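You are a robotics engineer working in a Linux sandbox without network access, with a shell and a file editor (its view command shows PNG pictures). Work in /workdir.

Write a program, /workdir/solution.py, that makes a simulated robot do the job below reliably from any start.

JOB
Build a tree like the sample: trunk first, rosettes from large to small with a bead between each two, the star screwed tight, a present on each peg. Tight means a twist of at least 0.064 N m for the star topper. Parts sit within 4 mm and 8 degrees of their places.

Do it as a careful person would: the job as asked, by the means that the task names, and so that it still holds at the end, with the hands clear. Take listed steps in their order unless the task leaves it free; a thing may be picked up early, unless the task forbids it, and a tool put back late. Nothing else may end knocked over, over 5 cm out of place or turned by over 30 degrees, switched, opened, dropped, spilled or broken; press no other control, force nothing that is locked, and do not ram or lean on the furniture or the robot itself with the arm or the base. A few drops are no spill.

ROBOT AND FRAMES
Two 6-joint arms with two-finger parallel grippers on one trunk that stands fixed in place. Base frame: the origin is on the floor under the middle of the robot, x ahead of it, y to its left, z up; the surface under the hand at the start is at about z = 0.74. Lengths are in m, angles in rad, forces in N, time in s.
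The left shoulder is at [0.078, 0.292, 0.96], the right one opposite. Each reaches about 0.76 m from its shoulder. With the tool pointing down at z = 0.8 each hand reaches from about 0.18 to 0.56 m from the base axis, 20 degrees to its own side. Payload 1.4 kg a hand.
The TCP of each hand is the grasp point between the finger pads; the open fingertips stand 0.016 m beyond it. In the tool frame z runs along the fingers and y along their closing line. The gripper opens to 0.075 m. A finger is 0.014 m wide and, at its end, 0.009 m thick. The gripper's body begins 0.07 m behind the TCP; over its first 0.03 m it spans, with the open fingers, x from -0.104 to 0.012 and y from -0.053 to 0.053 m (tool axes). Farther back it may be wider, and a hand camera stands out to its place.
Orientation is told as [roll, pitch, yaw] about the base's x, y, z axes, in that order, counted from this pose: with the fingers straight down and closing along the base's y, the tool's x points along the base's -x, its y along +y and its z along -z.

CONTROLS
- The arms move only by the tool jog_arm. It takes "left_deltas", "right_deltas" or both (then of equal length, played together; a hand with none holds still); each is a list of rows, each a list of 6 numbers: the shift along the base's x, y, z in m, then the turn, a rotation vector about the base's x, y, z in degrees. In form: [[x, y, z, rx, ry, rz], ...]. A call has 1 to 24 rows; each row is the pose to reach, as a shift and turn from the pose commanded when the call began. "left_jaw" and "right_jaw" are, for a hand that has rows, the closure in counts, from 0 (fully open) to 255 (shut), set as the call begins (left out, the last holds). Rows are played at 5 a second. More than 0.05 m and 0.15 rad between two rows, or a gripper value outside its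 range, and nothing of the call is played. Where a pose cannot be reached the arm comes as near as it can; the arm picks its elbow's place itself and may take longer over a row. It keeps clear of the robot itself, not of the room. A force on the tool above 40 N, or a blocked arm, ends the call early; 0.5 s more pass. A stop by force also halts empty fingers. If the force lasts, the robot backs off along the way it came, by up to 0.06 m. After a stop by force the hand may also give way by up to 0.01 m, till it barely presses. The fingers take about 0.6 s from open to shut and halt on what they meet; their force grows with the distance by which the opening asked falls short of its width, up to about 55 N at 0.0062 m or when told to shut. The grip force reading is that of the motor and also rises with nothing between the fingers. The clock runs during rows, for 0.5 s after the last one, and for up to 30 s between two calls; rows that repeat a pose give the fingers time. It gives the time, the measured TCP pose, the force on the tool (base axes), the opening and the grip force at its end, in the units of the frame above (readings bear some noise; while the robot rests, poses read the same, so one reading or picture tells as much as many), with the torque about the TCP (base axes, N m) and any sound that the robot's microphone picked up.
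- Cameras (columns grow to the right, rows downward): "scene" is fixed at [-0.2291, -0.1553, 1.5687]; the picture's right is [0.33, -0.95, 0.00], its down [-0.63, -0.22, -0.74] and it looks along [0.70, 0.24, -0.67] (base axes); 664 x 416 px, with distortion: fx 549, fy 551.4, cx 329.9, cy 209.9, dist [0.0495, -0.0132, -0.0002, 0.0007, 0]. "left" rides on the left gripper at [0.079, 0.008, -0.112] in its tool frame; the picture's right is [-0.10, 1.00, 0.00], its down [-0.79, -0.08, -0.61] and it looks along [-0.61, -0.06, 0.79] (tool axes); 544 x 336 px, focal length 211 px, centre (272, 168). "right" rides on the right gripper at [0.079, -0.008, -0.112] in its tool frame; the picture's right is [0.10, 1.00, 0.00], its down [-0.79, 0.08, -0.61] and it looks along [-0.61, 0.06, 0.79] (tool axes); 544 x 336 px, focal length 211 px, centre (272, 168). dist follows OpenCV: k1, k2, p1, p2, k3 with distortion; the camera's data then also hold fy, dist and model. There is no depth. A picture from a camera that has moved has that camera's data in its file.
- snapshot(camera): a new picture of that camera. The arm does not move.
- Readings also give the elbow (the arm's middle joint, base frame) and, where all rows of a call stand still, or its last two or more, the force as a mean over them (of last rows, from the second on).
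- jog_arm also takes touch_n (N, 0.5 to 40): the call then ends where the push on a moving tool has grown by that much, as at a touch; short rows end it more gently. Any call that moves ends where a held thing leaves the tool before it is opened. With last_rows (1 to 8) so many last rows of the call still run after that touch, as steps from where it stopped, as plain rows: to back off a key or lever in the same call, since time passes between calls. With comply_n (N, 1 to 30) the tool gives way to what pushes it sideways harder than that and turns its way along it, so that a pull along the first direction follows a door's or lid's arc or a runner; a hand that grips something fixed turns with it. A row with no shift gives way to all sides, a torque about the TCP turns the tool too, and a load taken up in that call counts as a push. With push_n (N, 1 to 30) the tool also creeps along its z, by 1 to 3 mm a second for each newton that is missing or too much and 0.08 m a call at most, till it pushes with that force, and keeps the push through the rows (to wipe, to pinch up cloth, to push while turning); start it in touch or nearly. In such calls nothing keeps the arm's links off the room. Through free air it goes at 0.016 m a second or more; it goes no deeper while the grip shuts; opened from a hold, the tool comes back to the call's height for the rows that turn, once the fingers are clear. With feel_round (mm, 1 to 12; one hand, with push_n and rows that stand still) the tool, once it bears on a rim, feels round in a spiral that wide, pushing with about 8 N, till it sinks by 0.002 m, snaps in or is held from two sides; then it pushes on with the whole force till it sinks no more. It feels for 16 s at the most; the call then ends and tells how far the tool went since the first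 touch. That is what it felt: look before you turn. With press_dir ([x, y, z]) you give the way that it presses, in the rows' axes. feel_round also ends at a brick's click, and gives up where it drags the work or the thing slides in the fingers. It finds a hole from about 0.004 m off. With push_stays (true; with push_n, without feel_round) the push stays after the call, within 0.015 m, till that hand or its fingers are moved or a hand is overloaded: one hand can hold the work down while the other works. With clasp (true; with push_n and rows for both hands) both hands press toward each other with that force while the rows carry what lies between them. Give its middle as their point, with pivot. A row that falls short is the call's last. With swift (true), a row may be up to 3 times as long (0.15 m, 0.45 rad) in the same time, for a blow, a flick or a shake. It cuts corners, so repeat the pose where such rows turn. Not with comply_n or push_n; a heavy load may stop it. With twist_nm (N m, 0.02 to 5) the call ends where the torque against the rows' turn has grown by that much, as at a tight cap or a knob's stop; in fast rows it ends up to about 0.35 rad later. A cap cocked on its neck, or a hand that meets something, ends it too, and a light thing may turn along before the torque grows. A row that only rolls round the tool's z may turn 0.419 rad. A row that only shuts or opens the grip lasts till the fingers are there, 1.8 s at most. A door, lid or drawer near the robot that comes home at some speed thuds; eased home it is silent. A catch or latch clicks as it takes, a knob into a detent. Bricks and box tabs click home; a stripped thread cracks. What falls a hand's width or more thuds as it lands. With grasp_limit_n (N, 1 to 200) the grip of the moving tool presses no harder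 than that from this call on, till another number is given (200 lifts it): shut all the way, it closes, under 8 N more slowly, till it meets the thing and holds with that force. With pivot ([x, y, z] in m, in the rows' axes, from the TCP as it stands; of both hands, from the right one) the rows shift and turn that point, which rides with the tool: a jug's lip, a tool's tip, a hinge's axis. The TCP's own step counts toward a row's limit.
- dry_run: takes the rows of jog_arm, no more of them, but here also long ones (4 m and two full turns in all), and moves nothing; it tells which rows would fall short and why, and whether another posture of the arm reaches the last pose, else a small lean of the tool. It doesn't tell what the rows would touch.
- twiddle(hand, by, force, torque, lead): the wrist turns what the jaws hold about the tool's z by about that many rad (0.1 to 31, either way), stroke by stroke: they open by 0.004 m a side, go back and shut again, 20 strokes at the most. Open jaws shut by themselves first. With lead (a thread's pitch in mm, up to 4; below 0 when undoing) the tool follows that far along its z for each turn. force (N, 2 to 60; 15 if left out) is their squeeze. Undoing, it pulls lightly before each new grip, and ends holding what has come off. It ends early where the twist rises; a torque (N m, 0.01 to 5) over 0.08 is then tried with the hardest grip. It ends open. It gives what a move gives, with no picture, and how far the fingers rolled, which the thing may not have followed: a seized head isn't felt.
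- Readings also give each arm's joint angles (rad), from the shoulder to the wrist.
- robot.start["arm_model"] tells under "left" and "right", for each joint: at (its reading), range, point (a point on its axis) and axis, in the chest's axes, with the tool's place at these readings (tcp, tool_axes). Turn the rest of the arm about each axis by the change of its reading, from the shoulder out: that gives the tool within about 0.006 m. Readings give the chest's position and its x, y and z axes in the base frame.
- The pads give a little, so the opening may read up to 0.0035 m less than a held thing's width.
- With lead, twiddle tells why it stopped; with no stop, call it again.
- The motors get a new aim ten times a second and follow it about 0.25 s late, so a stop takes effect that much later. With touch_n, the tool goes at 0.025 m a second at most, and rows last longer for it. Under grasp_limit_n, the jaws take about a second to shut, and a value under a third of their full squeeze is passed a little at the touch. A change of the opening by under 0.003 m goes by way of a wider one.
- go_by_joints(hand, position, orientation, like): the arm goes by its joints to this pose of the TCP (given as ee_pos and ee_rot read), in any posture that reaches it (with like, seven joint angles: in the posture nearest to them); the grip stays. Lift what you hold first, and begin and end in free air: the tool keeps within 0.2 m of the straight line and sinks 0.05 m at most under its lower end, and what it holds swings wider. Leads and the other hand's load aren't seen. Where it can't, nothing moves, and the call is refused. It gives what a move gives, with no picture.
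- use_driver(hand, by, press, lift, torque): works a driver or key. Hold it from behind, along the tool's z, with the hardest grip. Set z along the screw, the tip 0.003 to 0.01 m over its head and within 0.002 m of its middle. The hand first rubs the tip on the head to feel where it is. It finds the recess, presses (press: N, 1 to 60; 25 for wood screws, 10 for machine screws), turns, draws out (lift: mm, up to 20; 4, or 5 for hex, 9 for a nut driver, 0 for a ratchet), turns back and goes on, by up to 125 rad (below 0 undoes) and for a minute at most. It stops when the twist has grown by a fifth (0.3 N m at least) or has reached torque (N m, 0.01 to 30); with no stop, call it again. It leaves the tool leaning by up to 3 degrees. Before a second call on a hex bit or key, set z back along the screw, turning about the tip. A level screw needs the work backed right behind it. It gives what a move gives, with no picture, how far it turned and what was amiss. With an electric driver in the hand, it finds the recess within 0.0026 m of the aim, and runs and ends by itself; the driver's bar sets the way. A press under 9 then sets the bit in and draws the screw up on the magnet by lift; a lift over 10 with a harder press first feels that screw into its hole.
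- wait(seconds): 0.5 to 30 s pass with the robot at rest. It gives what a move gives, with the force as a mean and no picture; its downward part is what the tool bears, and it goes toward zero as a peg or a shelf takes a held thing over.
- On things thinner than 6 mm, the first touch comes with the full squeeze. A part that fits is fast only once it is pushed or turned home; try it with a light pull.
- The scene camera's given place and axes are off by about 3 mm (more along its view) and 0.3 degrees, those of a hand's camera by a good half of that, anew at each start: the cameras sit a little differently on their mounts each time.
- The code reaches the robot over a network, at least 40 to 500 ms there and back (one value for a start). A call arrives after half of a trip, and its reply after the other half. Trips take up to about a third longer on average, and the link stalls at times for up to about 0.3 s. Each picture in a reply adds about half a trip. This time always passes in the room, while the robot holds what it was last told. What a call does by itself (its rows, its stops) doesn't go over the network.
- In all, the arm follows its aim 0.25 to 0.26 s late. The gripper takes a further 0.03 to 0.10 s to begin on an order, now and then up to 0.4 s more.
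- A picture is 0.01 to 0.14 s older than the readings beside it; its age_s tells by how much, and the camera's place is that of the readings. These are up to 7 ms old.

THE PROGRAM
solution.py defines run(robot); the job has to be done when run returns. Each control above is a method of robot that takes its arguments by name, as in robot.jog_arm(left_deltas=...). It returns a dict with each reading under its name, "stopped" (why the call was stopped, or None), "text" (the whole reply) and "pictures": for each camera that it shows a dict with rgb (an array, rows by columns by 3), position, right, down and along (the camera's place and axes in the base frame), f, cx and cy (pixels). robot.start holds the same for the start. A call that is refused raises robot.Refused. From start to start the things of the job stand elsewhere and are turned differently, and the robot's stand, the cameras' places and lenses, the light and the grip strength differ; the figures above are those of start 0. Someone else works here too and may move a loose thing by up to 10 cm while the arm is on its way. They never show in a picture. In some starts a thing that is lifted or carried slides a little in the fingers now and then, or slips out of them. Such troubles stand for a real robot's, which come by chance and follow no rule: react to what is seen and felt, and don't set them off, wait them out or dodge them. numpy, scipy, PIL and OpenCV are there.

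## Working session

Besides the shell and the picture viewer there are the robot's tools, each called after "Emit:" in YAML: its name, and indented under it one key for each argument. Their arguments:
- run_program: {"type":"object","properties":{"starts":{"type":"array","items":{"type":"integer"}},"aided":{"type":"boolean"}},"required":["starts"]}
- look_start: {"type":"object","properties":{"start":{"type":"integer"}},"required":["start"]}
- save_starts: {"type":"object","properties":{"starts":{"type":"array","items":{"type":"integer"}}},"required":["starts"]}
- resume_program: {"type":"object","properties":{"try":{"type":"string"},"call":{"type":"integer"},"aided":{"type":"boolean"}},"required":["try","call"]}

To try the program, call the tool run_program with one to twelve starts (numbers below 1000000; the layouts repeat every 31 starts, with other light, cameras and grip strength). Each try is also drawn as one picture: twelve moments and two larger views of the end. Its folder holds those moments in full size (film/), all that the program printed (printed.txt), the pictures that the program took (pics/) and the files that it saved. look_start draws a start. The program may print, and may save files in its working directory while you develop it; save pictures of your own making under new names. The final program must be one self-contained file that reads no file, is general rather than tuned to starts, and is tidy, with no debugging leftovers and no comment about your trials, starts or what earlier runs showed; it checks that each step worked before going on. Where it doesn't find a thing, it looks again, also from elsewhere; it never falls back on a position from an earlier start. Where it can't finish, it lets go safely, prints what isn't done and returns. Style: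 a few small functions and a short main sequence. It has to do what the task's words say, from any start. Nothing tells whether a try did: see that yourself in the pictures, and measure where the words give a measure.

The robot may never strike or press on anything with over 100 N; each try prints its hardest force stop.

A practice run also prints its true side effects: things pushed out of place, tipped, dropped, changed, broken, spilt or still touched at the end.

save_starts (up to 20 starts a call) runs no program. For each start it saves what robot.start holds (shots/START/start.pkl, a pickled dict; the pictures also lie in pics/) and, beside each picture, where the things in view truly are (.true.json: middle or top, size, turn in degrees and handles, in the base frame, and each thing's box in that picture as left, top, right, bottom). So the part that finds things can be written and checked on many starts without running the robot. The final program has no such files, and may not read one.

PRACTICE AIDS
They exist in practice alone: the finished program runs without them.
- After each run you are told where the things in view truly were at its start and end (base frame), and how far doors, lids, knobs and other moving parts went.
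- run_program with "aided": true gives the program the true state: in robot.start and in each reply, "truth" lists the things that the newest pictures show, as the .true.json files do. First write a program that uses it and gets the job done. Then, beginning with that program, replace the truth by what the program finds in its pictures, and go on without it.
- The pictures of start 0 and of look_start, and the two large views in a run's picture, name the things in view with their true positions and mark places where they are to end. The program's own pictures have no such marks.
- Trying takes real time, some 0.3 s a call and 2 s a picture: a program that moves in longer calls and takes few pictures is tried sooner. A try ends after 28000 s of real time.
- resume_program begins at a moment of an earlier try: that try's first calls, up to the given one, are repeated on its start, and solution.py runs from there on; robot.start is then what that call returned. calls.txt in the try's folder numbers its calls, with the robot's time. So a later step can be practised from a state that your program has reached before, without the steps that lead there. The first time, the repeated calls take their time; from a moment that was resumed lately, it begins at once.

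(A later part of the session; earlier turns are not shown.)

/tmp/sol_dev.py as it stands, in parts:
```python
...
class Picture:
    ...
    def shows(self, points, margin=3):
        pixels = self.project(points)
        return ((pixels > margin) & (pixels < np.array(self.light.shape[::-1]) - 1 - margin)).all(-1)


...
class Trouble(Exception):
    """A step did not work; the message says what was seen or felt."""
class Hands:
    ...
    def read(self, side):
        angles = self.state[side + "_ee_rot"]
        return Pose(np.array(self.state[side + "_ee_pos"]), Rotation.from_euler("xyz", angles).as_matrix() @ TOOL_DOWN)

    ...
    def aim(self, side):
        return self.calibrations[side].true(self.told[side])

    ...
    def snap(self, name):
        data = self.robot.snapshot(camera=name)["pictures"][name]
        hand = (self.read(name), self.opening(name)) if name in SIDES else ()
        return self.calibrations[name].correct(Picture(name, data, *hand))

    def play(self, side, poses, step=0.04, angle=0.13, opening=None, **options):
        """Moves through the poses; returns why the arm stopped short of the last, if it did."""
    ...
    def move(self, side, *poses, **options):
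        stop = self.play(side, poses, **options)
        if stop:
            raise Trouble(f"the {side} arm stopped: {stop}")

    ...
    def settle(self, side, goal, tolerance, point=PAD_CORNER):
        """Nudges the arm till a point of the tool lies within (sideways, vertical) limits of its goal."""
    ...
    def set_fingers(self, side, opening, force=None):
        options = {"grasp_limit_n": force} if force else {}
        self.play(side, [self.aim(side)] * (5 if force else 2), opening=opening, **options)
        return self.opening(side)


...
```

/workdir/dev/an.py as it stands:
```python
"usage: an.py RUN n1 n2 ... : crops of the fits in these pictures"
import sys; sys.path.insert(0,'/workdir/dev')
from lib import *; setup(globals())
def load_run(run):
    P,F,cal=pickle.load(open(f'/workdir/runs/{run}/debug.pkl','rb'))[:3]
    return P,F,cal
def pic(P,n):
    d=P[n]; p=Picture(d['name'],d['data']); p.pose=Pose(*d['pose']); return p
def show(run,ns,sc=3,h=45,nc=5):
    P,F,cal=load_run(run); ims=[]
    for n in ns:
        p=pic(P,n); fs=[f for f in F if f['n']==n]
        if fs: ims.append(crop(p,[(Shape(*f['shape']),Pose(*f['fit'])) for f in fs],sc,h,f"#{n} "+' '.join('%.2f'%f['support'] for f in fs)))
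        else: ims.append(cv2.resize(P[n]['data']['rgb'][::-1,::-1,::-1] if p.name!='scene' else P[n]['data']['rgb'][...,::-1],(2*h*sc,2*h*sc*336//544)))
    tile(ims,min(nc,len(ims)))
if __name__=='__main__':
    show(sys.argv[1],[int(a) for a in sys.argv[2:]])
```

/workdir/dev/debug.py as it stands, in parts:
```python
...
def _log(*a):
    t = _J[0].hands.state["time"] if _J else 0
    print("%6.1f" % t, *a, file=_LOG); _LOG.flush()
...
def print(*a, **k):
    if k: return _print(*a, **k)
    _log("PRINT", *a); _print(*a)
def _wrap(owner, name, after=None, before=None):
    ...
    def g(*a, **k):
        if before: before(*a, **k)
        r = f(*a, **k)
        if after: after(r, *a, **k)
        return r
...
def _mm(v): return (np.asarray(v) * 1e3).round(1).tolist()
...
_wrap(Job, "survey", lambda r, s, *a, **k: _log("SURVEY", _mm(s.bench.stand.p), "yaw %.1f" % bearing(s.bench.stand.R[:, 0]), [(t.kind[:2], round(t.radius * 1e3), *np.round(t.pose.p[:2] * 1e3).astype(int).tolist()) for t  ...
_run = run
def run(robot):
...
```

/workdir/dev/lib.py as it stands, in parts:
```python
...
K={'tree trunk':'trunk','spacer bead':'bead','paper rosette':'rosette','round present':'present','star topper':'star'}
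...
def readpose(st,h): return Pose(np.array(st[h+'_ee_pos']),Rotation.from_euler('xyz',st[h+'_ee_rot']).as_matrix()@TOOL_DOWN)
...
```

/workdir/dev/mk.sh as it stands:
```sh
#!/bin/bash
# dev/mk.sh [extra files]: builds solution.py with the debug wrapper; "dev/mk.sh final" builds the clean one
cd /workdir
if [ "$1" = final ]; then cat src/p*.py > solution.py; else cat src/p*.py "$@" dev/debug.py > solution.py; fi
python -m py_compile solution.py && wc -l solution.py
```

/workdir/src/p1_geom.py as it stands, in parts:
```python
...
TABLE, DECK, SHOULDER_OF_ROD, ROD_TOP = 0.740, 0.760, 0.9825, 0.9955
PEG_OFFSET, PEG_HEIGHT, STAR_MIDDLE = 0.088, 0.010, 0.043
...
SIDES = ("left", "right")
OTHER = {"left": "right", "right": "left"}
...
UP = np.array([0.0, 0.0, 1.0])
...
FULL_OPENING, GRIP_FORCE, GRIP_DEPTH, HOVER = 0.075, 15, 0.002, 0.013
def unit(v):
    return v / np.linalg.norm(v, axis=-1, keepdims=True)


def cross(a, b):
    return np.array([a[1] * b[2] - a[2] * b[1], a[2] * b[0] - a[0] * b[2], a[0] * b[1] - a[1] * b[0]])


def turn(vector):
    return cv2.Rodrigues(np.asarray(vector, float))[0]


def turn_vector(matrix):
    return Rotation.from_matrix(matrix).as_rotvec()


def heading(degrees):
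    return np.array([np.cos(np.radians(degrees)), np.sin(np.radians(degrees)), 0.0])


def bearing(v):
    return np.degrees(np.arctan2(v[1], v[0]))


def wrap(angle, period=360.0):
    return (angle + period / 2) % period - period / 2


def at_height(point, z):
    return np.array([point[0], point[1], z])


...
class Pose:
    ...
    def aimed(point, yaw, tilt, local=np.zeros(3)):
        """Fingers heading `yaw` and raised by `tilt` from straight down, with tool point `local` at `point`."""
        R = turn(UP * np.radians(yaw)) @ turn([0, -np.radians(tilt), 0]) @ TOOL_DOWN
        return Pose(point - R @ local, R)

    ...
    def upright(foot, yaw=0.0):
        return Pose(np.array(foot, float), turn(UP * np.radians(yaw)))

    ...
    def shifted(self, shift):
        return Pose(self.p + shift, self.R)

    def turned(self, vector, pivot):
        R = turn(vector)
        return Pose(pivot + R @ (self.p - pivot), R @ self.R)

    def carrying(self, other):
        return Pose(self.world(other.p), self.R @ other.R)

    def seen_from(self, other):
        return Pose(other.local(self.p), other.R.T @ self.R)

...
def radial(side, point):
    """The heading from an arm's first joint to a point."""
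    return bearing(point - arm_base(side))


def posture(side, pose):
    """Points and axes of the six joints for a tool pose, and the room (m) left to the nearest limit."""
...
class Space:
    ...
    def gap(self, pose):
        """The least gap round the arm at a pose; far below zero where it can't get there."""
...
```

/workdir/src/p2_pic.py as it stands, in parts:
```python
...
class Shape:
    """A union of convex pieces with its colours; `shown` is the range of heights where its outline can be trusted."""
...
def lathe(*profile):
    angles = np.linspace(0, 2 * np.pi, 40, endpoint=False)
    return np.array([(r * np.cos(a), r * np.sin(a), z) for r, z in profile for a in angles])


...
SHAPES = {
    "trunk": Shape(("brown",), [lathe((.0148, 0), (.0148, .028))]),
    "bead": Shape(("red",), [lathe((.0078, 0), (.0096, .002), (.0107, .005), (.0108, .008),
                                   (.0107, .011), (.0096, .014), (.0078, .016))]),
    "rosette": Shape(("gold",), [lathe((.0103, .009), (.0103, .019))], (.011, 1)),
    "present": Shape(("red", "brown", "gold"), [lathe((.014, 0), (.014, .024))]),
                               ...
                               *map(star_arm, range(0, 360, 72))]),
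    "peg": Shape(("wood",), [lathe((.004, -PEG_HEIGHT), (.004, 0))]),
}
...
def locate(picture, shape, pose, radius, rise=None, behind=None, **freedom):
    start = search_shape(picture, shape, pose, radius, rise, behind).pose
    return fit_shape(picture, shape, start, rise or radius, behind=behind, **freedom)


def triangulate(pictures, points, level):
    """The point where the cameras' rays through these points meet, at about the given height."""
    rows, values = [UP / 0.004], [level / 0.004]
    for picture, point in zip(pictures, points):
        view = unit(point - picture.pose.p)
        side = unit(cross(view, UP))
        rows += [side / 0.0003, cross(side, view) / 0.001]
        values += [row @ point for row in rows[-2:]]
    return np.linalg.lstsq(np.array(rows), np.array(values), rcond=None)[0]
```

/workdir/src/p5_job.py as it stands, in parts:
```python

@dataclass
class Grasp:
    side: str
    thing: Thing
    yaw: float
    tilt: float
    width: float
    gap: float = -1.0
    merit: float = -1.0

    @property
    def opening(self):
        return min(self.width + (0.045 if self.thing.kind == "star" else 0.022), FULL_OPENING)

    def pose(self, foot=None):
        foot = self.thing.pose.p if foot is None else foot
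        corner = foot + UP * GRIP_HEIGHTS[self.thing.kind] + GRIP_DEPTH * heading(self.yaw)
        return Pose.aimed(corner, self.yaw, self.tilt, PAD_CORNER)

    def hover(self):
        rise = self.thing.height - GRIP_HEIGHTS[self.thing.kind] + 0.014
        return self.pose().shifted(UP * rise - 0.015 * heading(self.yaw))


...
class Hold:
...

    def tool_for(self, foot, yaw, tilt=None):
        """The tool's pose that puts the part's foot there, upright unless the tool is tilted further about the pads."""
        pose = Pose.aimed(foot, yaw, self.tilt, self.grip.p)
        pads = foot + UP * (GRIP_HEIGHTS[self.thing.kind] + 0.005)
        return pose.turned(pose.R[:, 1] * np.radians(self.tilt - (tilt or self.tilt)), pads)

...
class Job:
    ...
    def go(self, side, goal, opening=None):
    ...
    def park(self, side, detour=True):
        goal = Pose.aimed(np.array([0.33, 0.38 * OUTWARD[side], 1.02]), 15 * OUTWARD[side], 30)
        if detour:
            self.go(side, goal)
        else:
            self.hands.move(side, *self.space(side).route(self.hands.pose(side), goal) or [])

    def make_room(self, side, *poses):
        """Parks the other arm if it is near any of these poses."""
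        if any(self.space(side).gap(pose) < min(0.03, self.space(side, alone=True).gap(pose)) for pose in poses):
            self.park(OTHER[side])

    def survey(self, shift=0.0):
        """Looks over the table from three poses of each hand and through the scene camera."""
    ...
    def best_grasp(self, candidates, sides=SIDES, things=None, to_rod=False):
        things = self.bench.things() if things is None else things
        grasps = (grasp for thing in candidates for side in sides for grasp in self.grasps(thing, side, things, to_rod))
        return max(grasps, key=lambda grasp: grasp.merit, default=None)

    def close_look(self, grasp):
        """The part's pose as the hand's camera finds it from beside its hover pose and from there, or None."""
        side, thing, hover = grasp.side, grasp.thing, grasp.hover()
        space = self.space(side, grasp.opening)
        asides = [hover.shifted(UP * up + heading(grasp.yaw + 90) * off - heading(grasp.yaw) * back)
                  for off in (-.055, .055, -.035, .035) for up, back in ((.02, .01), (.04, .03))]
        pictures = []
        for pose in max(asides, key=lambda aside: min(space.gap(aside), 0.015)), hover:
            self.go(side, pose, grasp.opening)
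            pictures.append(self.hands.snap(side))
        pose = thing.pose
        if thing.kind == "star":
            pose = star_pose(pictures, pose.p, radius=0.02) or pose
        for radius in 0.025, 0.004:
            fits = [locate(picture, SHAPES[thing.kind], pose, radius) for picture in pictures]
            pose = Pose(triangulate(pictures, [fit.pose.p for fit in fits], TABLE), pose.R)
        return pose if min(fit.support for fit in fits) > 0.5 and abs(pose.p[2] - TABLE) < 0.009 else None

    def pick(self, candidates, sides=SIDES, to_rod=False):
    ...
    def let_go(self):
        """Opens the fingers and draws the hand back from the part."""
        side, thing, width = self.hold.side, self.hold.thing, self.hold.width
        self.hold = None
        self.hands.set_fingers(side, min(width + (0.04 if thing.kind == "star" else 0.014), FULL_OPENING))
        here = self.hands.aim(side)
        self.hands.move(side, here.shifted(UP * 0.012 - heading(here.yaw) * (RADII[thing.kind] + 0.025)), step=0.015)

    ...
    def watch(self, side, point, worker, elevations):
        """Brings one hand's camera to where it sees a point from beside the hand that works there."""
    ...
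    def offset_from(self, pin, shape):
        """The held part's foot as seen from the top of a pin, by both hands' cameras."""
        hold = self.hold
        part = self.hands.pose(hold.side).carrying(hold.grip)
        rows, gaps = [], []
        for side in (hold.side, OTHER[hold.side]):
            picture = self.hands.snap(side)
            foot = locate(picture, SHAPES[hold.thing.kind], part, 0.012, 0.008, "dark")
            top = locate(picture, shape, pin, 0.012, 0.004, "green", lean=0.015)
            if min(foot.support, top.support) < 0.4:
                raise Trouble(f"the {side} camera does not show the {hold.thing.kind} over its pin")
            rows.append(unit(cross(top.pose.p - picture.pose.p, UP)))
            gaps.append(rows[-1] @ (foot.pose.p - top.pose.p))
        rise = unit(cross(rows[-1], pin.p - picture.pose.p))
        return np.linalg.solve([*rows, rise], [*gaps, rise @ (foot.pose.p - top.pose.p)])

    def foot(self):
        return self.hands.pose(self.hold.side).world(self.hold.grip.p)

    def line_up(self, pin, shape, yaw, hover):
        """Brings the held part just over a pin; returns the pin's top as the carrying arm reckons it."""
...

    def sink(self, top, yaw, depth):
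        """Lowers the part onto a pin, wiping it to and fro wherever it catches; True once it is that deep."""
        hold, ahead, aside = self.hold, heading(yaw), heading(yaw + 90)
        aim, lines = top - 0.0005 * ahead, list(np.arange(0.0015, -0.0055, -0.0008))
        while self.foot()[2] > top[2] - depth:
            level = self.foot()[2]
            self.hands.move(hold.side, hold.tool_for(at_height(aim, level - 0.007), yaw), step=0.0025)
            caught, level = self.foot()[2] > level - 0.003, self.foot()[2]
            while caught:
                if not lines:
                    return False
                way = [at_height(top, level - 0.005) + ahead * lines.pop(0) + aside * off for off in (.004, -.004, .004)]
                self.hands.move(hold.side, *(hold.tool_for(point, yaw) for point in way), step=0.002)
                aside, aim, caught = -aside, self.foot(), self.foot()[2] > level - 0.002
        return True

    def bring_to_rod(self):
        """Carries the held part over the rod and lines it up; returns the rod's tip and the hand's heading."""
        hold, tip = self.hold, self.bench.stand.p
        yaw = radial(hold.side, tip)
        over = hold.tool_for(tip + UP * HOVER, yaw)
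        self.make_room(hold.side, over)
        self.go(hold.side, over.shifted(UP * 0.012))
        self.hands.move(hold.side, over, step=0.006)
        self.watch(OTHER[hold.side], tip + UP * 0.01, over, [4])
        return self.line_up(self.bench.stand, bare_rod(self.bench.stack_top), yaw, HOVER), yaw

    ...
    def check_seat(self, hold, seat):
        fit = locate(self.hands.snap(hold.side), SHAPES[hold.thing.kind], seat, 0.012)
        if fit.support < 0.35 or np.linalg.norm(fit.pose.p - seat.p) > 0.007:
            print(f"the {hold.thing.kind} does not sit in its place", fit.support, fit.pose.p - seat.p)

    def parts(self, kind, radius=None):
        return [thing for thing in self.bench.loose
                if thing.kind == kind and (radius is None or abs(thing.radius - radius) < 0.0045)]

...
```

```bash
cd /workdir; python - <<'EOF'
p='src/p2_pic.py'; s=open(p).read()
s=s.replace('''    "peg": Shape(''','''    "star's foot": Shape(("brass",), [lathe((.0118, 0), (.0118, .0083), (.0056, .0168))], (-1, .015)),
    "peg": Shape(''')
s=s.replace("rows += [side / 0.0003, cross(side, view) / 0.001]","rows += [side / 0.0008, cross(side, view) / 0.0005]").replace("[UP / 0.004], [level / 0.004]","[UP / 0.003], [level / 0.003]")
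open(p,'w').write(s)

p='src/p5_job.py'; s=open(p).read()
a=s.index('        asides = ['); b=s.index('        pose = thing.pose\n        if thing.kind == "star"')
s=s[:a]+'''        highs = [hover.turned(hover.R[:, 1] * np.radians(angle), thing.pose.p).shifted(UP * up - heading(grasp.yaw) * back)
                 for angle, up, back in ((22, .02, .01), (18, .03, .03), (10, .05, .04), (0, .06, .03), (0, .03, .02))]
        pictures = []
        for pose in max(highs, key=lambda high: min(space.gap(high), 0.012)), hover:
            self.go(side, pose, grasp.opening)
            pictures.append(self.hands.snap(side))
'''+s[b:]
s=s.replace("from beside its hover pose","from above its hover pose")
s=s.replace('''            foot = locate(picture, SHAPES[hold.thing.kind], part, 0.012, 0.008, "dark")''','''            foot = locate(picture, hold.shape, part, 0.012, 0.008, "dark")''')
s=s.replace('''    def tool_for(self''','''    @property
    def shape(self):
        return SHAPES["star's foot" if self.thing.kind == "star" else self.thing.kind]

    def tool_for(self''')
a=s.index('    def sink('); b=s.index('    def bring_to_rod(')
s=s[:a]+'''    def sink(self, top, yaw, depth):
        """Lowers the part onto a pin, lifting it and trying a little aside where it catches; True once it is that deep."""
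        hold, way = self.hold, []
        for ahead, aside in TAPS:
            spot, level = top + ahead * heading(yaw) + aside * heading(yaw + 90), self.foot()[2]
            way = [at_height(spot, level + 0.004)] * 2 if way else []
            while True:
                way.append(at_height(spot, level - 0.008))
                self.hands.move(hold.side, *(hold.tool_for(point, yaw) for point in way), step=0.003)
                if self.foot()[2] < top[2] - depth:
                    return True
                if self.foot()[2] > level - 0.002:
                    break
                way, level = [], self.foot()[2]
        return False

'''+s[b:]
a=s.index('    def parts(')
s=s[:a]+'''    def peg_heading(self, side, peg):
        """The heading from which the hand has most room at a peg."""
        hold, space = self.hold, self.space(side, self.hold.width + 0.014, alone=True)
        space.load, seat, outward = None, at_height(peg.p, DECK), radial(side, peg.p)
        return max(outward + np.arange(-90, 91, 5), key=lambda yaw: -abs(yaw - outward) * 5e-5 + min(
            0.012, *(space.gap(hold.tool_for(seat + shift, yaw)) for shift in (0, UP * 0.025, UP * 0.012 - heading(yaw) * 0.04))))

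    def fit_on_peg(self):
        """Sets the held present onto the peg on its arm's side."""
        hold, peg = self.hold, self.bench.peg(self.hold.side)
        yaw = self.peg_heading(hold.side, peg)
        over = hold.tool_for(peg.p + UP * HOVER + 0.004 * unit(at_height(peg.p - self.bench.stand.p, 0)), yaw)
        self.make_room(hold.side, over)
        self.go(hold.side, over.shifted(UP * 0.02))
        self.hands.move(hold.side, over, step=0.006)
        self.watch(OTHER[hold.side], peg.p + UP * 0.005, over, [15, 22, 30])
        top = self.line_up(peg, SHAPES["peg"], yaw, HOVER)
        if not self.sink(top, yaw, 0.006):
            self.hands.move(hold.side, over, step=0.01)
            raise Trouble("the present does not go onto its peg")
        seat = at_height(self.foot(), top[2] - PEG_HEIGHT)
        self.hands.move(hold.side, hold.tool_for(seat - UP * 0.004, yaw), step=0.003)
        self.let_go()
        self.check_seat(hold, Pose.upright(seat))
        hold.thing.pose = Pose.upright(at_height(peg.p, DECK))
        self.bench.presents[hold.side] = hold.thing

    # The star

    def swing(self, side, axis, degrees, **options):
        """Turns the hand about an upright axis."""
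        start = self.hands.aim(side)
        turns = np.linspace(0, np.radians(degrees), int(abs(degrees) / 6) + 2)[1:]
        return self.hands.play(side, [start.turned(UP * angle, axis) for angle in turns], **options)

    def start_star(self):
        """Sets the held star onto the thread and gives it its first turn."""
        hold = self.hold
        tip, yaw = self.bring_to_rod()
        if not self.sink(tip, yaw, 0.003):
            self.hands.move(hold.side, hold.tool_for(tip + UP * HOVER, yaw), step=0.01)
            raise Trouble("the star does not go onto the thread")
        axis = self.foot()
        self.hands.move(hold.side, hold.tool_for(axis - UP * 0.003, yaw))
        self.park(OTHER[hold.side])
        self.swing(hold.side, axis, -45)
        hold.thing.pose = Pose.upright(at_height(self.bench.stand.p, ROD_TOP - 0.005),
                                       bearing(self.hands.pose(hold.side).carrying(hold.grip).R[:, 0]))
        self.hold = None
        self.hands.set_fingers(hold.side, FULL_OPENING)
        return hold.thing, axis

    def stroke(self, side, star, axis):
        """Takes the star anew and gives it a quarter turn; returns the twist at which it stopped, if it did."""
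        plate, middle = bearing(star.pose.R[:, 0]), radial(side, axis)
        yaw = middle + 45 + wrap(plate - middle - 45, 90)
        width = 0.010 if abs(wrap(plate - yaw, 180)) < 45 else 0.047
        centre = at_height(axis, axis[2] + 0.049)
        here, goal = self.hands.aim(side), Pose.aimed(centre, yaw, 70)
        clear = [Pose.aimed(centre + UP * 0.03 - 0.03 * heading(angle), angle, 70) for angle in np.linspace(here.yaw, yaw, 4)]
        self.hands.move(side, *clear, clear[-1], goal.shifted(UP * 0.008), goal, angle=0.145)
        self.hands.settle(side, goal, (0.0015, 0.002), np.zeros(3))
        closed = self.hands.set_fingers(side, 0, GRIP_FORCE)
        if abs(closed - width) > 0.005:
            self.hands.set_fingers(side, FULL_OPENING)
            raise Trouble(f"the fingers closed to {closed * 1000:.0f} mm on the star")
        stop = self.swing(side, axis, middle - 45 - yaw, twist_nm=0.12)
        twist = self.hands.state[side + "_wrist_torque"][2]
        star.pose = Pose.upright(star.pose.p, plate + self.hands.pose(side).yaw - yaw)
        self.hands.set_fingers(side, FULL_OPENING)
        return twist if stop else None

'''+s[a:]
s=s.replace('''@dataclass
class Grasp:''','''TAPS = [(ahead / 1000, aside / 1000) for ahead, aside in
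        [(-.5, 0), (-1.5, 0), (-1, 1.5), (-1, -1.5), (-2.5, 0), (0.5, 0), (-2, 1.5), (-2, -1.5), (0, 2), (0, -2)]]


@dataclass
class Grasp:''',1)
open(p,'w').write(s)
p='dev/debug.py'; s=open(p).read()
s=s.replace('_run = run','''_wrap(Job, "stroke", lambda r, s, side, star, axis: _log("stroke", r, "plate %.0f" % bearing(star.pose.R[:, 0]), [(t["name"][:4], t["centre"], t["yaw"], t["tilt"]) for t in s.hands.state.get("truth", []) if t["name"] in ("star topper", "tree stand")]))
_run = run''')
open(p,'w').write(s)
EOF
cat > dev/e7.py <<'EOF'


def taps(job, top, yaw, catch, n=12):
    H, hold = job.hands, job.hold
    a, b = heading(yaw), heading(yaw + 90)
    res = {}
    for k in range(n):
        for name, (x0, x1) in dict(A=(0, 0), B=(-1.5, -1.5), C=(-3, 2), D=(-3, -3), E=(2, -7)).items():
            off = b * (0, .001, -.001)[k % 3]
            up = at_height(top, catch + 0.004) + a * x0 / 1e3 + off
            mid = at_height(top, catch) + a * x0 / 1e3 + off
            low = at_height(top, catch - 0.007) + a * x1 / 1e3 + off
            H.move(hold.side, *(hold.tool_for(p, yaw) for p in (up, up, up, mid, low)), step=0.003)
            res.setdefault(name, []).append(round((job.foot()[2] - catch) * 1e3))
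    for name, v in res.items(): _log("EXP", name, v)
    H.move(hold.side, hold.tool_for(top + UP * 0.02, yaw), step=0.01)


def run(robot):
    job = Job(robot); job.survey(); H = job.hands; y = job.bench.stand.p
    if abs(y[0] - 0.488) < .006 and abs(y[1] - .07) < .006:
        for side in SIDES:
            job.pick(job.parts("present"), [side]); job.fit_on_peg(); job.park(side)
        job.pick(job.parts("star"), to_rod=True); side = job.hold.side
        star, axis = job.start_star()
        for k in range(30):
            if job.stroke(side, star, axis) is not None:
                for j in range(2):
                    H.snap(side); job.stroke(side, star, axis)
                break
            axis = axis - UP * 0.00025
        job.park(side)
        return
    job.pick(job.parts("bead"), ["left" if y[1] > 0 else "right"], to_rod=True)
    tip, yaw = job.bring_to_rod()
    H.move(job.hold.side, job.hold.tool_for(tip - UP * .007, yaw), step=.003)
    H.move(job.hold.side, job.hold.tool_for(tip - UP * .007 + heading(yaw) * .004, yaw), job.hold.tool_for(tip - UP * .018 + heading(yaw) * .004, yaw), step=.003)
    catch = job.foot()[2]; _log("EXP catch", _mm(job.foot() - tip))
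    taps(job, tip, yaw, catch)
EOF
dev/mk.sh dev/e7.py
```

```text
1394 solution.py
```

Emit:
run_program:
  starts: [0,3,8]
  aided: true

```text
start 0: the program ran to its end; ended at 39 s after 17 calls; force stops 0; side effects: none; picture: runs/012_start0/film.png
truly, at the start (base frame, m): tree stand middle [0.489, 0.07, 0.868], turned -88.0 degrees; tree trunk middle [0.362, -0.124, 0.754], turned -62.0 degrees; paper rosette middle [0.59, 0.304, 0.749], turned -72.0 degrees; spacer bead middle [0.469, 0.258, 0.748], turned -96.0 degrees; paper rosette middle [0.642, -0.086, 0.749], turned -96.0 degrees; spacer bead middle [0.356, 0.189, 0.748], turned 107.0 degrees; paper rosette middle [0.47, 0.486, 0.749], turned -123.0 degrees; spacer bead middle [0.342, 0.093, 0.748], turned -99.0 degrees; paper rosette middle [0.536, -0.283, 0.749], turned 65.0 degrees; spacer bead middle [0.446, -0.079, 0.748], turned -61.0 degrees; paper rosette middle [0.382, 0.267, 0.749], turned -103.0 degrees; spacer bead middle [0.331, 0.013, 0.748], turned -93.0 degrees; paper rosette middle [0.487, -0.167, 0.749], turned -94.0 degrees; round present middle [0.61, 0.146, 0.755], turned -51.0 degrees; round present middle [0.637, 0.041, 0.755], turned 43.0 degrees; star topper middle [0.634, -0.286, 0.774], turned 124.0 degrees
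truly, at the end (base frame, m): tree stand middle [0.489, 0.07, 0.868], turned -88.0 degrees; tree trunk middle [0.362, -0.124, 0.754], turned -62.0 degrees; paper rosette middle [0.59, 0.304, 0.749], turned -72.0 degrees; spacer bead middle [0.469, 0.258, 0.748], turned -96.0 degrees; paper rosette middle [0.642, -0.086, 0.749], turned -96.0 degrees; spacer bead middle [0.356, 0.189, 0.748], turned 107.0 degrees; spacer bead middle [0.342, 0.093, 0.748], turned -99.0 degrees; paper rosette middle [0.536, -0.283, 0.749], turned 65.0 degrees; spacer bead middle [0.446, -0.079, 0.748], turned -61.0 degrees; paper rosette middle [0.382, 0.267, 0.749], turned -103.0 degrees; spacer bead middle [0.331, 0.013, 0.748], turned -93.0 degrees; paper rosette middle [0.487, -0.167, 0.749], turned -94.0 degrees; round present middle [0.61, 0.146, 0.755], turned -51.0 degrees; round present middle [0.637, 0.041, 0.755], turned 43.0 degrees; star topper middle [0.634, -0.286, 0.774], turned 124.0 degrees; sample tree middle [0.857, -0.033, 0.897], turned -118.0 degrees
Traceback (most recent call last):
  File "solution.py", line 1389, in run
    _run(_Spy(robot))
    ~~~~^^^^^^^^^^^^^
  File "solution.py", line 1316, in run
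    job.pick(job.parts("present"), [side]); job.fit_on_peg(); job.park(side)
    ~~~~~~~~^^^^^^^^^^^^^^^^^^^^^^^^^^^^^^
  File "solution.py", line 1016, in pick
    raise Trouble(f"the {thing.kind} is not where it was")
<run_path>.Trouble: the present is not where it was

start 3: the program ran to its end; ended at 245 s after 94 calls; force stops 0; side effects: rt bead is still touched; picture: runs/012_start3/film.png
truly, at the start (base frame, m): tree stand middle [0.512, 0.064, 0.868], turned -89.0 degrees; tree trunk middle [0.404, -0.089, 0.754], turned -60.0 degrees; paper rosette middle [0.693, 0.281, 0.749], turned -89.0 degrees; spacer bead middle [0.389, 0.191, 0.748], turned -88.0 degrees; paper rosette middle [0.606, -0.146, 0.749], turned -93.0 degrees; spacer bead middle [0.491, 0.226, 0.748], turned -88.0 degrees; paper rosette middle [0.458, 0.427, 0.749], turned -72.0 degrees; spacer bead middle [0.395, 0.119, 0.748], turned -102.0 degrees; paper rosette middle [0.614, -0.283, 0.749], turned 74.0 degrees; spacer bead middle [0.387, 0.071, 0.748], turned -96.0 degrees; paper rosette middle [0.554, 0.289, 0.749], turned -91.0 degrees; spacer bead middle [0.392, -0.014, 0.748], turned -105.0 degrees; paper rosette middle [0.5, -0.135, 0.749], turned -90.0 degrees; round present middle [0.56, 0.211, 0.755], turned -121.0 degrees; round present middle [0.614, -0.016, 0.755], turned -42.0 degrees; star topper middle [0.427, -0.157, 0.774], turned -23.0 degrees
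truly, at the end (base frame, m): tree stand middle [0.512, 0.064, 0.868], turned -89.0 degrees; tree trunk middle [0.404, -0.089, 0.754], turned -60.0 degrees; paper rosette middle [0.693, 0.281, 0.749], turned -89.0 degrees; spacer bead middle [0.511, 0.063, 1.023], turned -95.0 degrees; paper rosette middle [0.606, -0.146, 0.749], turned -93.0 degrees; spacer bead middle [0.491, 0.226, 0.748], turned -88.0 degrees; paper rosette middle [0.458, 0.427, 0.749], turned -72.0 degrees; spacer bead middle [0.395, 0.119, 0.748], turned -102.0 degrees; paper rosette middle [0.614, -0.283, 0.749], turned 74.0 degrees; spacer bead middle [0.387, 0.071, 0.748], turned -96.0 degrees; paper rosette middle [0.554, 0.289, 0.749], turned -91.0 degrees; spacer bead middle [0.392, -0.014, 0.748], turned -105.0 degrees; paper rosette middle [0.5, -0.135, 0.749], turned -90.0 degrees; round present middle [0.56, 0.211, 0.755], turned -121.0 degrees; round present middle [0.614, -0.016, 0.755], turned -42.0 degrees; star topper middle [0.427, -0.157, 0.774], turned -23.0 degrees

start 8: the program ran to its end; ended at 240 s after 94 calls; force stops 0; side effects: rt bead is still touched; picture: runs/012_start8/film.png
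truly, at the start (base frame, m): tree stand middle [0.519, -0.103, 0.868], turned -90.0 degrees; tree trunk middle [0.406, -0.237, 0.754], turned 120.0 degrees; paper rosette middle [0.644, 0.149, 0.749], turned -87.0 degrees; spacer bead middle [0.414, 0.054, 0.748], turned -92.0 degrees; paper rosette middle [0.653, -0.3, 0.749], turned -86.0 degrees; spacer bead middle [0.487, 0.044, 0.748], turned -71.0 degrees; paper rosette middle [0.442, 0.285, 0.749], turned -25.0 degrees; spacer bead middle [0.397, -0.051, 0.748], turned 18.0 degrees; paper rosette middle [0.503, -0.479, 0.749], turned -117.0 degrees; spacer bead middle [0.382, -0.13, 0.748], turned -102.0 degrees; paper rosette middle [0.454, 0.129, 0.749], turned -73.0 degrees; spacer bead middle [0.428, -0.107, 0.748], turned -85.0 degrees; paper rosette middle [0.544, -0.275, 0.749], turned -94.0 degrees; round present middle [0.648, -0.04, 0.755], turned 151.0 degrees; round present middle [0.637, -0.142, 0.755], turned -115.0 degrees; star topper middle [0.639, -0.444, 0.774], turned 142.0 degrees
truly, at the end (base frame, m): tree stand middle [0.519, -0.103, 0.868], turned -90.0 degrees; paper rosette middle [0.644, 0.149, 0.749], turned -87.0 degrees; spacer bead middle [0.517, -0.104, 1.024], turned -115.0 degrees; paper rosette middle [0.653, -0.3, 0.749], turned -86.0 degrees; paper rosette middle [0.442, 0.285, 0.749], turned -25.0 degrees; spacer bead middle [0.397, -0.051, 0.748], turned 18.0 degrees; paper rosette middle [0.503, -0.479, 0.749], turned -117.0 degrees; spacer bead middle [0.382, -0.13, 0.748], turned -102.0 degrees; spacer bead middle [0.428, -0.107, 0.748], turned -85.0 degrees; paper rosette middle [0.544, -0.275, 0.749], turned -94.0 degrees; round present middle [0.648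, -0.04, 0.755], turned 151.0 degrees; round present middle [0.637, -0.142, 0.755], turned -115.0 degrees; star topper middle [0.639, -0.444, 0.774], turned 142.0 degrees; sample tree middle [0.866, -0.153, 0.897], turned -124.0 degrees
```

```bash
cd /workdir; grep -h EXP runs/012_start[38]/log.txt; sed -n 7,16p runs/012_start0/log.txt | cut -c1-140; python - <<'EOF'
import sys; sys.path.insert(0,'/workdir/dev')
from an import *
show('012_start0',[7,8],sc=5,h=40)
EOF
```

```text
  63.5 EXP catch [3.4, -1.2, -11.0]
 243.1 EXP A [-8, -6, -6, -3, -5, -7, -4, -6, -3, -4, -6, -4]
 243.1 EXP B [-8, -6, -8, -7, -4, -8, -6, -8, -6, -5, -7, -7]
 243.1 EXP C [-6, -7, -7, -7, -7, -7, -5, -4, -7, -7, -7, -7]
 243.1 EXP D [-7, -6, -6, -8, -7, -7, -6, -8, -9, -6, -6, -7]
 243.1 EXP E [-5, -5, -5, -5, -6, -4, -4, -5, -6, -5, -6, -6]
  62.7 EXP catch [4.2, 1.7, -10.6]
 239.0 EXP A [-7, -4, -4, -4, -3, -2, -3, -5, -3, -3, -4, -4]
 239.0 EXP B [-7, -5, -5, -4, -5, -4, -5, -5, -5, -4, -4, -4]
 239.0 EXP C [-7, -6, -5, -7, -6, -4, -5, -4, -3, -5, -4, -5]
 239.0 EXP D [-8, -4, -5, -7, -4, -3, -4, -6, -4, -5, -4, -5]
 239.0 EXP E [-5, -5, -4, -5, -5, -3, -1, -4, -2, -3, -3, -4]
  10.9 SURVEY [487.6, 69.3, 995.5] yaw 92.0 [('be', 11, 442, -80), ('ro', 69, 587, 303), ('pr', 14, 634, 40), ('ro', 61, 638, -87), ('st', 2
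  37.4       play 14 l 1 at [601.0, 150.2, 806.6] yt -26 24 lag [-0.7, 2.8, 1.1] w 50.0 F [-2.8, 0.7, 0.2] Tz 0.01 
  39.1       play 16 l 1 at [589.2, 151.1, 771.4] yt -26 45 lag [-5.7, 0.6, -12.0] w 50.0 F [-1.0, 0.6, -0.3] Tz 0.03 
  39.1    locate #7 left gold sup 0.94 [-12.5, 1.1, -8.5]
  39.1    locate #8 left gold sup 0.55 [5.8, -0.3, 14.3]
  39.1    locate #7 left gold sup 0.22 [1.2, -0.1, 0.8]
  39.1    locate #8 left gold sup 0.29 [-0.0, -1.2, 1.6]
  39.1 Traceback (most recent call last):
  File "solution.py", line 1389, in run
    _run(_Spy(robot))
```

View /workdir/dev/a.png

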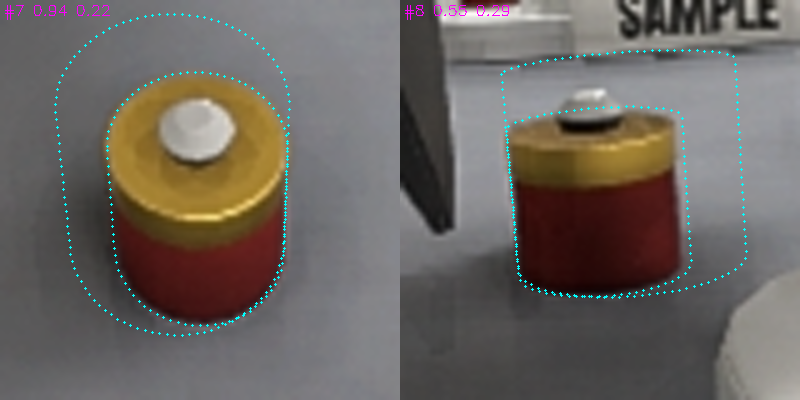

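```bash
cd /workdir; cat > /tmp/t.py <<'EOF'
import sys; sys.path.insert(0,'/workdir/dev')
from an import *
P,F,cal=load_run('012_start0')
for n in (7,8):
    d=P[n]; p=pic(P,n); tool=readpose(d['state'],'left'); rel=p.read.seen_from(tool)
    print(n,d['data'].get('age_s'),rel.p*1e3,np.degrees(turn_vector(rel.R)),p.pose.p,p.read.p,np.degrees(turn_vector(p.pose.R@p.read.R.T)),posture('left',tool)[2],d['state']['left_joint angles'])
    for t in d['truth']:
        k=K.get(t['name'])
        if k in('bead','trunk','present'):
            po=Pose.upright(at_height(t['centre'],TABLE))
            if p.shows(po.p,15): f=locate(p,SHAPES[k],po,.025); print(k,po.p,(f.pose.p-po.p)*1e3,f.support)
print([f['start'][0] for f in F])
EOF
python /tmp/t.py; grep -v locate runs/012_start8/log.txt | sed -e 's/       play/ p/' -e 's/ Tz.*//' | awk '/offset/{n++} n>=1' | cut -c1-100 | head -22
```

```text
7 0.052 [  78.0199    7.6867 -111.9342] [-28.7593 -31.5262  91.6911] [0.4993 0.208  0.8919] [0.5017 0.205  0.8951] [-2.4749 -2.4583 -2.0675] 0.010098337192275264 [0.265, 1.178, 0.0, 0.642, 0.953, 1.534, -0.15]
present [0.61  0.146 0.74 ] [-15.0143  -0.5586  -9.6653] 0.9368421052631579
present [0.637 0.041 0.74 ] [-14.5382   0.3882 -12.4039] 0.8805970149253731
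8 0.046 [  81.688     7.1856 -112.2335] [-28.1932 -31.0789  91.7624] [0.4649 0.2207 0.8068] [0.4657 0.2181 0.8055] [-1.5449 -2.851  -2.5355] 0.11616865524462483 [0.241, 0.841, 0.0, 1.611, -0.038, 1.454, -0.134]
present [0.61  0.146 0.74 ] [ 4.5696 -2.055  13.7778] 0.5795454545454546
present [0.637 0.041 0.74 ] [ 3.6913 -1.3728 14.9341] 0.25806451612903225
[array([0.6068, 0.1449, 0.74  ]), array([0.6068, 0.1449, 0.74  ]), array([0.5753, 0.1612, 0.7663]), array([0.5753, 0.1612, 0.7663])]
  56.5 offset [1.6, -0.6, 15.0] top-pin [-0.9, 0.8, -0.6]
  58.1 p 29 r 1 at [527.6, -99.9, 1001.0] yt 23 47 lag [2.3, -0.5, 0.2] w 20.6 F [0.6, 0.4, -0.3]
  58.8 p 30 r 1 at [525.6, -98.2, 998.2] yt 23 47 lag [0.4, 1.2, -2.5] w 20.6 F [2.4, 1.1, 0.2]
  59.6 p 31 r 1 at [525.6, -98.8, 998.9] yt 23 47 lag [0.4, 0.6, -1.9] w 20.6 F [1.4, 1.2, 0.4]
  61.0 p 32 r 1 at [524.6, -100.6, 988.1] yt 23 47 lag [-0.6, -1.1, -1.6] w 20.6 F [2.4, 1.6, 0.6]
  62.7 p 33 r 2 at [529.4, -97.7, 986.3] yt 23 48 lag [0.2, 0.1, 7.2] w 20.7 F [-1.6, -0.2, 3.0]
  62.7 EXP catch [4.2, 1.7, -10.6]
  65.7 p 34 r 5 at [524.8, -99.4, 979.6] yt 23 47 lag [-0.4, 0.0, 0.4] w 20.6 F [0.7, 0.3, 1.4]
  68.5 p 35 r 5 at [524.8, -99.7, 979.5] yt 23 48 lag [0.9, 0.2, 0.2] w 20.6 F [1.3, 0.5, 0.2]
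  71.4 p 36 r 5 at [525.4, -99.0, 979.7] yt 23 47 lag [-1.6, -0.3, 0.5] w 20.6 F [-0.5, 0.1, -0.4]
  74.4 p 37 r 5 at [524.8, -100.1, 978.1] yt 23 48 lag [2.3, 0.5, -1.2] w 20.6 F [2.5, 1.3, 0.2]
  77.5 p 38 r 5 at [523.8, -99.2, 981.7] yt 23 49 lag [4.7, 2.9, 2.1] w 20.6 F [3.6, 2.0, 0.6]
  80.5 p 39 r 5 at [524.4, -98.9, 982.3] yt 23 48 lag [-0.6, -0.5, 3.0] w 20.6 F [1.9, 1.3, 1.0]
  83.3 p 40 r 5 at [524.5, -99.2, 980.8] yt 23 48 lag [0.9, -0.1, 1.5] w 20.6 F [1.7, -0.1, 1.9]
  86.0 p 41 r 5 at [524.9, -98.3, 980.1] yt 23 47 lag [-1.9, -0.6, 0.8] w 20.6 F [-1.9, -0.2, 0.1]
  89.0 p 42 r 5 at [524.4, -98.9, 981.8] yt 23 48 lag [2.1, 0.8, 2.4] w 20.6 F [1.4, 0.5, 0.8]
  92.2 p 43 r 5 at [523.0, -98.8, 981.0] yt 23 49 lag [4.3, 2.4, 1.5] w 20.6 F [2.7, 3.1, 0.1]
  95.2 p 44 r 5 at [524.9, -99.7, 981.9] yt 23 48 lag [-0.9, 0.6, 2.6] w 20.6 F [-0.3, -0.1, -0.4]
  98.0 p 45 r 5 at [525.1, -100.6, 981.5] yt 23 48 lag [0.7, 0.3, 2.2] w 20.6 F [0.1, 1.2, 1.7]
 100.8 p 46 r 5 at [525.7, -99.8, 981.2] yt 23 47 lag [-1.8, -0.2, 2.0] w 20.6 F [-0.1, 0.4, 0.1]
 103.8 p 47 r 5 at [524.9, -100.4, 981.0] yt 23 48 lag [1.9, 1.1, 1.6] w 20.6 F [1.3, 0.1, 0.9]
 106.9 p 48 r 5 at [523.5, -99.9, 982.2] yt 23 49 lag [4.1, 3.1, 2.7] w 20.6 F [4.1, 0.5, 1.1]
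```

```bash
cd /workdir; python - <<'EOF'
p='dev/e7.py'; s=open(p).read()
s=s.replace("n=12","n=9").replace("catch + 0.004","catch + 0.007").replace("catch - 0.007","catch - 0.008")
s=s.replace("H.move(hold.side, *(hold.tool_for(p, yaw) for p in (up, up, up, mid, low)), step=0.003)","H.move(hold.side, hold.tool_for(up + UP * .003, yaw), step=.01); H.move(hold.side, *(hold.tool_for(p, yaw) for p in (up, mid, low)), step=0.003)")
s=s.replace("        for side in SIDES:\n            job.pick(job.parts(\"present\")","""        thing = job.best_grasp(job.parts("present"), ["left"]).thing; g = job.best_grasp([thing], ["left"]); hover = g.hover()
        high = hover.turned(hover.R[:, 1] * np.radians(22), thing.pose.p).shifted(UP * .02 - heading(g.yaw) * .01)
        for pose in (high, hover, high, hover, hover.shifted(UP * .06 - .03 * heading(g.yaw)), hover):
            job.go("left", pose, g.opening); out = []
            for k in range(4):
                q = H.snap("left"); out.append((_mm(q.pose.p), _mm(locate(q, SHAPES["present"], thing.pose, .03).pose.p - thing.pose.p)))
                if k: H.move("left", *[H.aim("left")] * 3)
            _log("EXP", *out)
        job.park("left")
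        for side in SIDES:
            job.pick(job.parts("present")""")
open(p,'w').write(s)
p='src/p5_job.py'; s=open(p).read()
s=s.replace("""            self.go(side, pose, grasp.opening)
            pictures""","""            self.go(side, pose, grasp.opening)
            self.hands.move(side, *[self.hands.aim(side)] * 4)
            pictures""")
open(p,'w').write(s)
EOF
dev/mk.sh dev/e7.py
```

```text
1404 solution.py
```

Emit:
run_program:
  starts: [0,8]
  aided: true

```text
start 0: the program ran to its end; ended at 585 s after 296 calls; force stops 0; side effects: none; picture: runs/013_start0/film.png
truly, at the start (base frame, m): tree stand middle [0.489, 0.07, 0.868], turned -88.0 degrees; tree trunk middle [0.362, -0.124, 0.754], turned -62.0 degrees; paper rosette middle [0.59, 0.304, 0.749], turned -72.0 degrees; spacer bead middle [0.469, 0.258, 0.748], turned -96.0 degrees; paper rosette middle [0.642, -0.086, 0.749], turned -96.0 degrees; spacer bead middle [0.356, 0.189, 0.748], turned 107.0 degrees; paper rosette middle [0.47, 0.486, 0.749], turned -123.0 degrees; spacer bead middle [0.342, 0.093, 0.748], turned -99.0 degrees; paper rosette middle [0.536, -0.283, 0.749], turned 65.0 degrees; spacer bead middle [0.446, -0.079, 0.748], turned -61.0 degrees; paper rosette middle [0.382, 0.267, 0.749], turned -103.0 degrees; spacer bead middle [0.331, 0.013, 0.748], turned -93.0 degrees; paper rosette middle [0.487, -0.167, 0.749], turned -94.0 degrees; round present middle [0.61, 0.146, 0.755], turned -51.0 degrees; round present middle [0.637, 0.041, 0.755], turned 43.0 degrees; star topper middle [0.634, -0.286, 0.774], turned 124.0 degrees
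truly, at the end (base frame, m): tree stand middle [0.482, 0.074, 0.868], turned -93.0 degrees; tree trunk middle [0.362, -0.124, 0.754], turned -62.0 degrees; paper rosette middle [0.59, 0.304, 0.749], turned -72.0 degrees; spacer bead middle [0.469, 0.258, 0.748], turned -96.0 degrees; paper rosette middle [0.642, -0.086, 0.749], turned -96.0 degrees; spacer bead middle [0.356, 0.189, 0.748], turned 107.0 degrees; spacer bead middle [0.342, 0.093, 0.748], turned -99.0 degrees; paper rosette middle [0.536, -0.283, 0.749], turned 65.0 degrees; spacer bead middle [0.446, -0.079, 0.748], turned -61.0 degrees; paper rosette middle [0.382, 0.267, 0.749], turned -103.0 degrees; spacer bead middle [0.331, 0.013, 0.748], turned -93.0 degrees; paper rosette middle [0.487, -0.167, 0.749], turned -94.0 degrees; round present middle [0.487, 0.162, 0.775], turned -50.0 degrees; round present middle [0.478, -0.013, 0.775], turned 30.0 degrees; star topper middle [0.482, 0.074, 1.019], turned -141.0 degrees; elf thigh middle [0.377, -0.595, 0.758], turned -90.0 degrees

start 8: the program ran to its end; ended at 208 s after 124 calls; force stops 0; side effects: rt bead is still touched; picture: runs/013_start8/film.png
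truly, at the start (base frame, m): tree stand middle [0.519, -0.103, 0.868], turned -90.0 degrees; tree trunk middle [0.406, -0.237, 0.754], turned 120.0 degrees; paper rosette middle [0.644, 0.149, 0.749], turned -87.0 degrees; spacer bead middle [0.414, 0.054, 0.748], turned -92.0 degrees; paper rosette middle [0.653, -0.3, 0.749], turned -86.0 degrees; spacer bead middle [0.487, 0.044, 0.748], turned -71.0 degrees; paper rosette middle [0.442, 0.285, 0.749], turned -25.0 degrees; spacer bead middle [0.397, -0.051, 0.748], turned 18.0 degrees; paper rosette middle [0.503, -0.479, 0.749], turned -117.0 degrees; spacer bead middle [0.382, -0.13, 0.748], turned -102.0 degrees; paper rosette middle [0.454, 0.129, 0.749], turned -73.0 degrees; spacer bead middle [0.428, -0.107, 0.748], turned -85.0 degrees; paper rosette middle [0.544, -0.275, 0.749], turned -94.0 degrees; round present middle [0.648, -0.04, 0.755], turned 151.0 degrees; round present middle [0.637, -0.142, 0.755], turned -115.0 degrees; star topper middle [0.639, -0.444, 0.774], turned 142.0 degrees
truly, at the end (base frame, m): tree stand middle [0.517, -0.102, 0.868], turned -88.0 degrees; paper rosette middle [0.644, 0.149, 0.749], turned -87.0 degrees; spacer bead middle [0.52, -0.103, 1.024], turned -131.0 degrees; paper rosette middle [0.653, -0.3, 0.749], turned -86.0 degrees; paper rosette middle [0.442, 0.285, 0.749], turned -25.0 degrees; spacer bead middle [0.397, -0.051, 0.748], turned 18.0 degrees; paper rosette middle [0.503, -0.479, 0.749], turned -117.0 degrees; spacer bead middle [0.382, -0.13, 0.748], turned -102.0 degrees; spacer bead middle [0.428, -0.107, 0.748], turned -85.0 degrees; paper rosette middle [0.544, -0.275, 0.749], turned -94.0 degrees; round present middle [0.648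, -0.04, 0.755], turned 151.0 degrees; round present middle [0.637, -0.142, 0.755], turned -115.0 degrees; star topper middle [0.639, -0.444, 0.774], turned 142.0 degrees; sample tree middle [0.866, -0.153, 0.897], turned -124.0 degrees
```

```bash
cd /workdir; grep -h EXP runs/013_start[08]/log.txt | sed 's/, /,/g'; grep -v "locate\|  play\|EXP\|SURVEY" runs/013_start0/log.txt | cut -c1-170 | sed 's/, /,/g' | awk '!/stroke/ || ++n<3 || n>19'
```

```text
  39.4 EXP ([497.8,208.9,888.8],[-17.1,1.5,-11.7]) ([499.6,208.4,889.8],[-12.8,0.2,-8.5]) ([498.0,208.7,888.0],[-0.0,-3.4,1.5]) ([498.0,208.7,888.0],[0.0,-3.5,1.6])
  45.2 EXP ([465.4,221.5,809.3],[6.3,-1.4,16.6]) ([462.1,222.7,807.9],[4.1,-0.5,10.1]) ([468.4,221.0,812.1],[-0.7,-1.1,-0.2]) ([468.6,220.8,812.3],[-0.7,-1.1,-0.2])
  50.9 EXP ([499.6,208.1,885.7],[-22.8,3.2,-15.5]) ([498.8,208.2,882.7],[-22.2,2.9,-15.5]) ([501.2,207.8,889.8],[0.2,-3.5,1.7]) ([501.2,207.8,889.8],[0.3,-3.4,1.7])
  56.5 EXP ([470.7,220.1,818.4],[11.2,-1.4,25.9]) ([468.0,220.5,816.2],[8.6,-1.4,20.2]) ([475.1,218.3,821.6],[-1.2,-1.7,-0.3]) ([475.1,218.3,821.6],[-1.2,-1.7,-0.4])
  62.0 EXP ([445.2,231.3,875.9],[-0.4,-1.0,0.2]) ([445.2,231.2,875.9],[-0.4,-1.1,0.1]) ([445.2,231.2,875.9],[-0.5,-1.1,0.1]) ([445.2,231.2,876.0],[-0.4,-1.1,0.2])
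  67.4 EXP ([467.8,219.7,819.2],[-1.9,-3.2,-0.3]) ([468.4,219.6,819.3],[-2.0,-3.2,-0.3]) ([468.5,219.7,819.5],[-1.9,-3.1,-0.3]) ([468.5,219.6,819.5],[-1.9,-3.2,-0.3])
  60.4 EXP catch [4.3,1.2,-10.7]
 207.0 EXP A [-8,-2,-2,0,0,0,0,0,0]
 207.0 EXP B [-7,-6,-6,0,0,0,0,0,-1]
 207.0 EXP C [-1,-6,-6,0,0,-1,-1,-1,0]
 207.0 EXP D [-7,-8,-7,0,-1,-1,0,0,0]
 207.0 EXP E [0,-8,0,0,-1,-1,-1,-1,0]
  78.2 TAKE present r14 left yaw-10 tilt 47 gap 20 [610.6,140.7,737.4] call 68
  86.3 took; width 26.8 foot-corner [-1.3,0.6,-8.7]
  92.6 offset [-3.0,7.0,15.3] top-pin [1.5,-3.8,-2.0]
  94.0 offset [-2.8,-1.4,13.9] top-pin [1.5,-3.6,-2.7]
  95.1 offset [-0.7,-1.0,13.5] top-pin [1.3,-2.9,-2.5]
 100.6 sink True [1.2,-0.3,-9.8]
 113.6 TAKE present r14 right yaw+10 tilt 44 gap 15 [636.2,41.1,740.6] call 100
 124.8 took; width 27.0 foot-corner [-1.9,-1.7,-11.2]
 130.9 offset [-0.8,-5.2,20.0] top-pin [1.2,0.9,-2.3]
 132.3 offset [-1.5,-1.8,15.4] top-pin [1.2,0.8,-2.3]
 137.7 sink True [-0.5,0.8,-9.6]
 151.6 TAKE star r25 right yaw-57 tilt 47 gap 37 [631.4,-287.2,740.4] call 133
 161.0 took; width 9.3 foot-corner [-0.4,0.5,-34.2]
 168.4 offset [-1.3,4.3,10.3] top-pin [0.7,-4.6,2.0]
 169.8 offset [-1.6,3.0,6.5] top-pin [1.1,-5.3,2.4]
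 171.0 offset [0.7,-0.4,10.2] top-pin [0.9,-5.1,2.1]
 173.6 sink True [-0.2,0.9,-4.8]
 197.4 stroke None plate -92 [('tree',[0.489,0.07,0.868],-88.0,0),('star',[0.489,0.07,1.025],87.0,0)]
 213.0 stroke None plate 178 [('tree',[0.489,0.07,0.868],-88.0,0),('star',[0.489,0.07,1.024],-2.0,0)]
 496.0 stroke None plate -1 [('tree',[0.488,0.07,0.868],-87.0,0),('star',[0.488,0.07,1.02],179.0,0)]
 508.9 stroke None plate -91 [('tree',[0.488,0.07,0.868],-87.0,0),('star',[0.488,0.07,1.02],87.0,0)]
 525.2 stroke None plate 179 [('tree',[0.488,0.07,0.868],-87.0,0),('star',[0.488,0.07,1.019],-1.0,0)]
 542.6 stroke None plate 89 [('tree',[0.487,0.071,0.868],-87.0,0),('star',[0.487,0.071,1.019],-92.0,0)]
 553.3 CALL 282 jog_arm stopped: stopped in row 9 (right hand): the torque grew by the amount asked; the commanded pose is now the measured one heard: None []
 558.9 stroke -0.09 plate 44 [('tree',[0.487,0.071,0.868],-87.0,0),('star',[0.487,0.071,1.019],-136.0,0)]
 567.9 CALL 288 jog_arm stopped: stopped in row 3 (right hand): the torque grew by the amount asked; the commanded pose is now the measured one heard: None []
 570.4 stroke -0.12 plate 41 [('tree',[0.484,0.073,0.868],-90.0,0),('star',[0.484,0.073,1.019],-139.0,0)]
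 579.4 CALL 294 jog_arm stopped: stopped in row 3 (right hand): the torque grew by the amount asked; the commanded pose is now the measured one heard: None []
 581.8 stroke -0.1 plate 39 [('tree',[0.482,0.074,0.868],-93.0,0),('star',[0.482,0.074,1.019],-141.0,0)]
```

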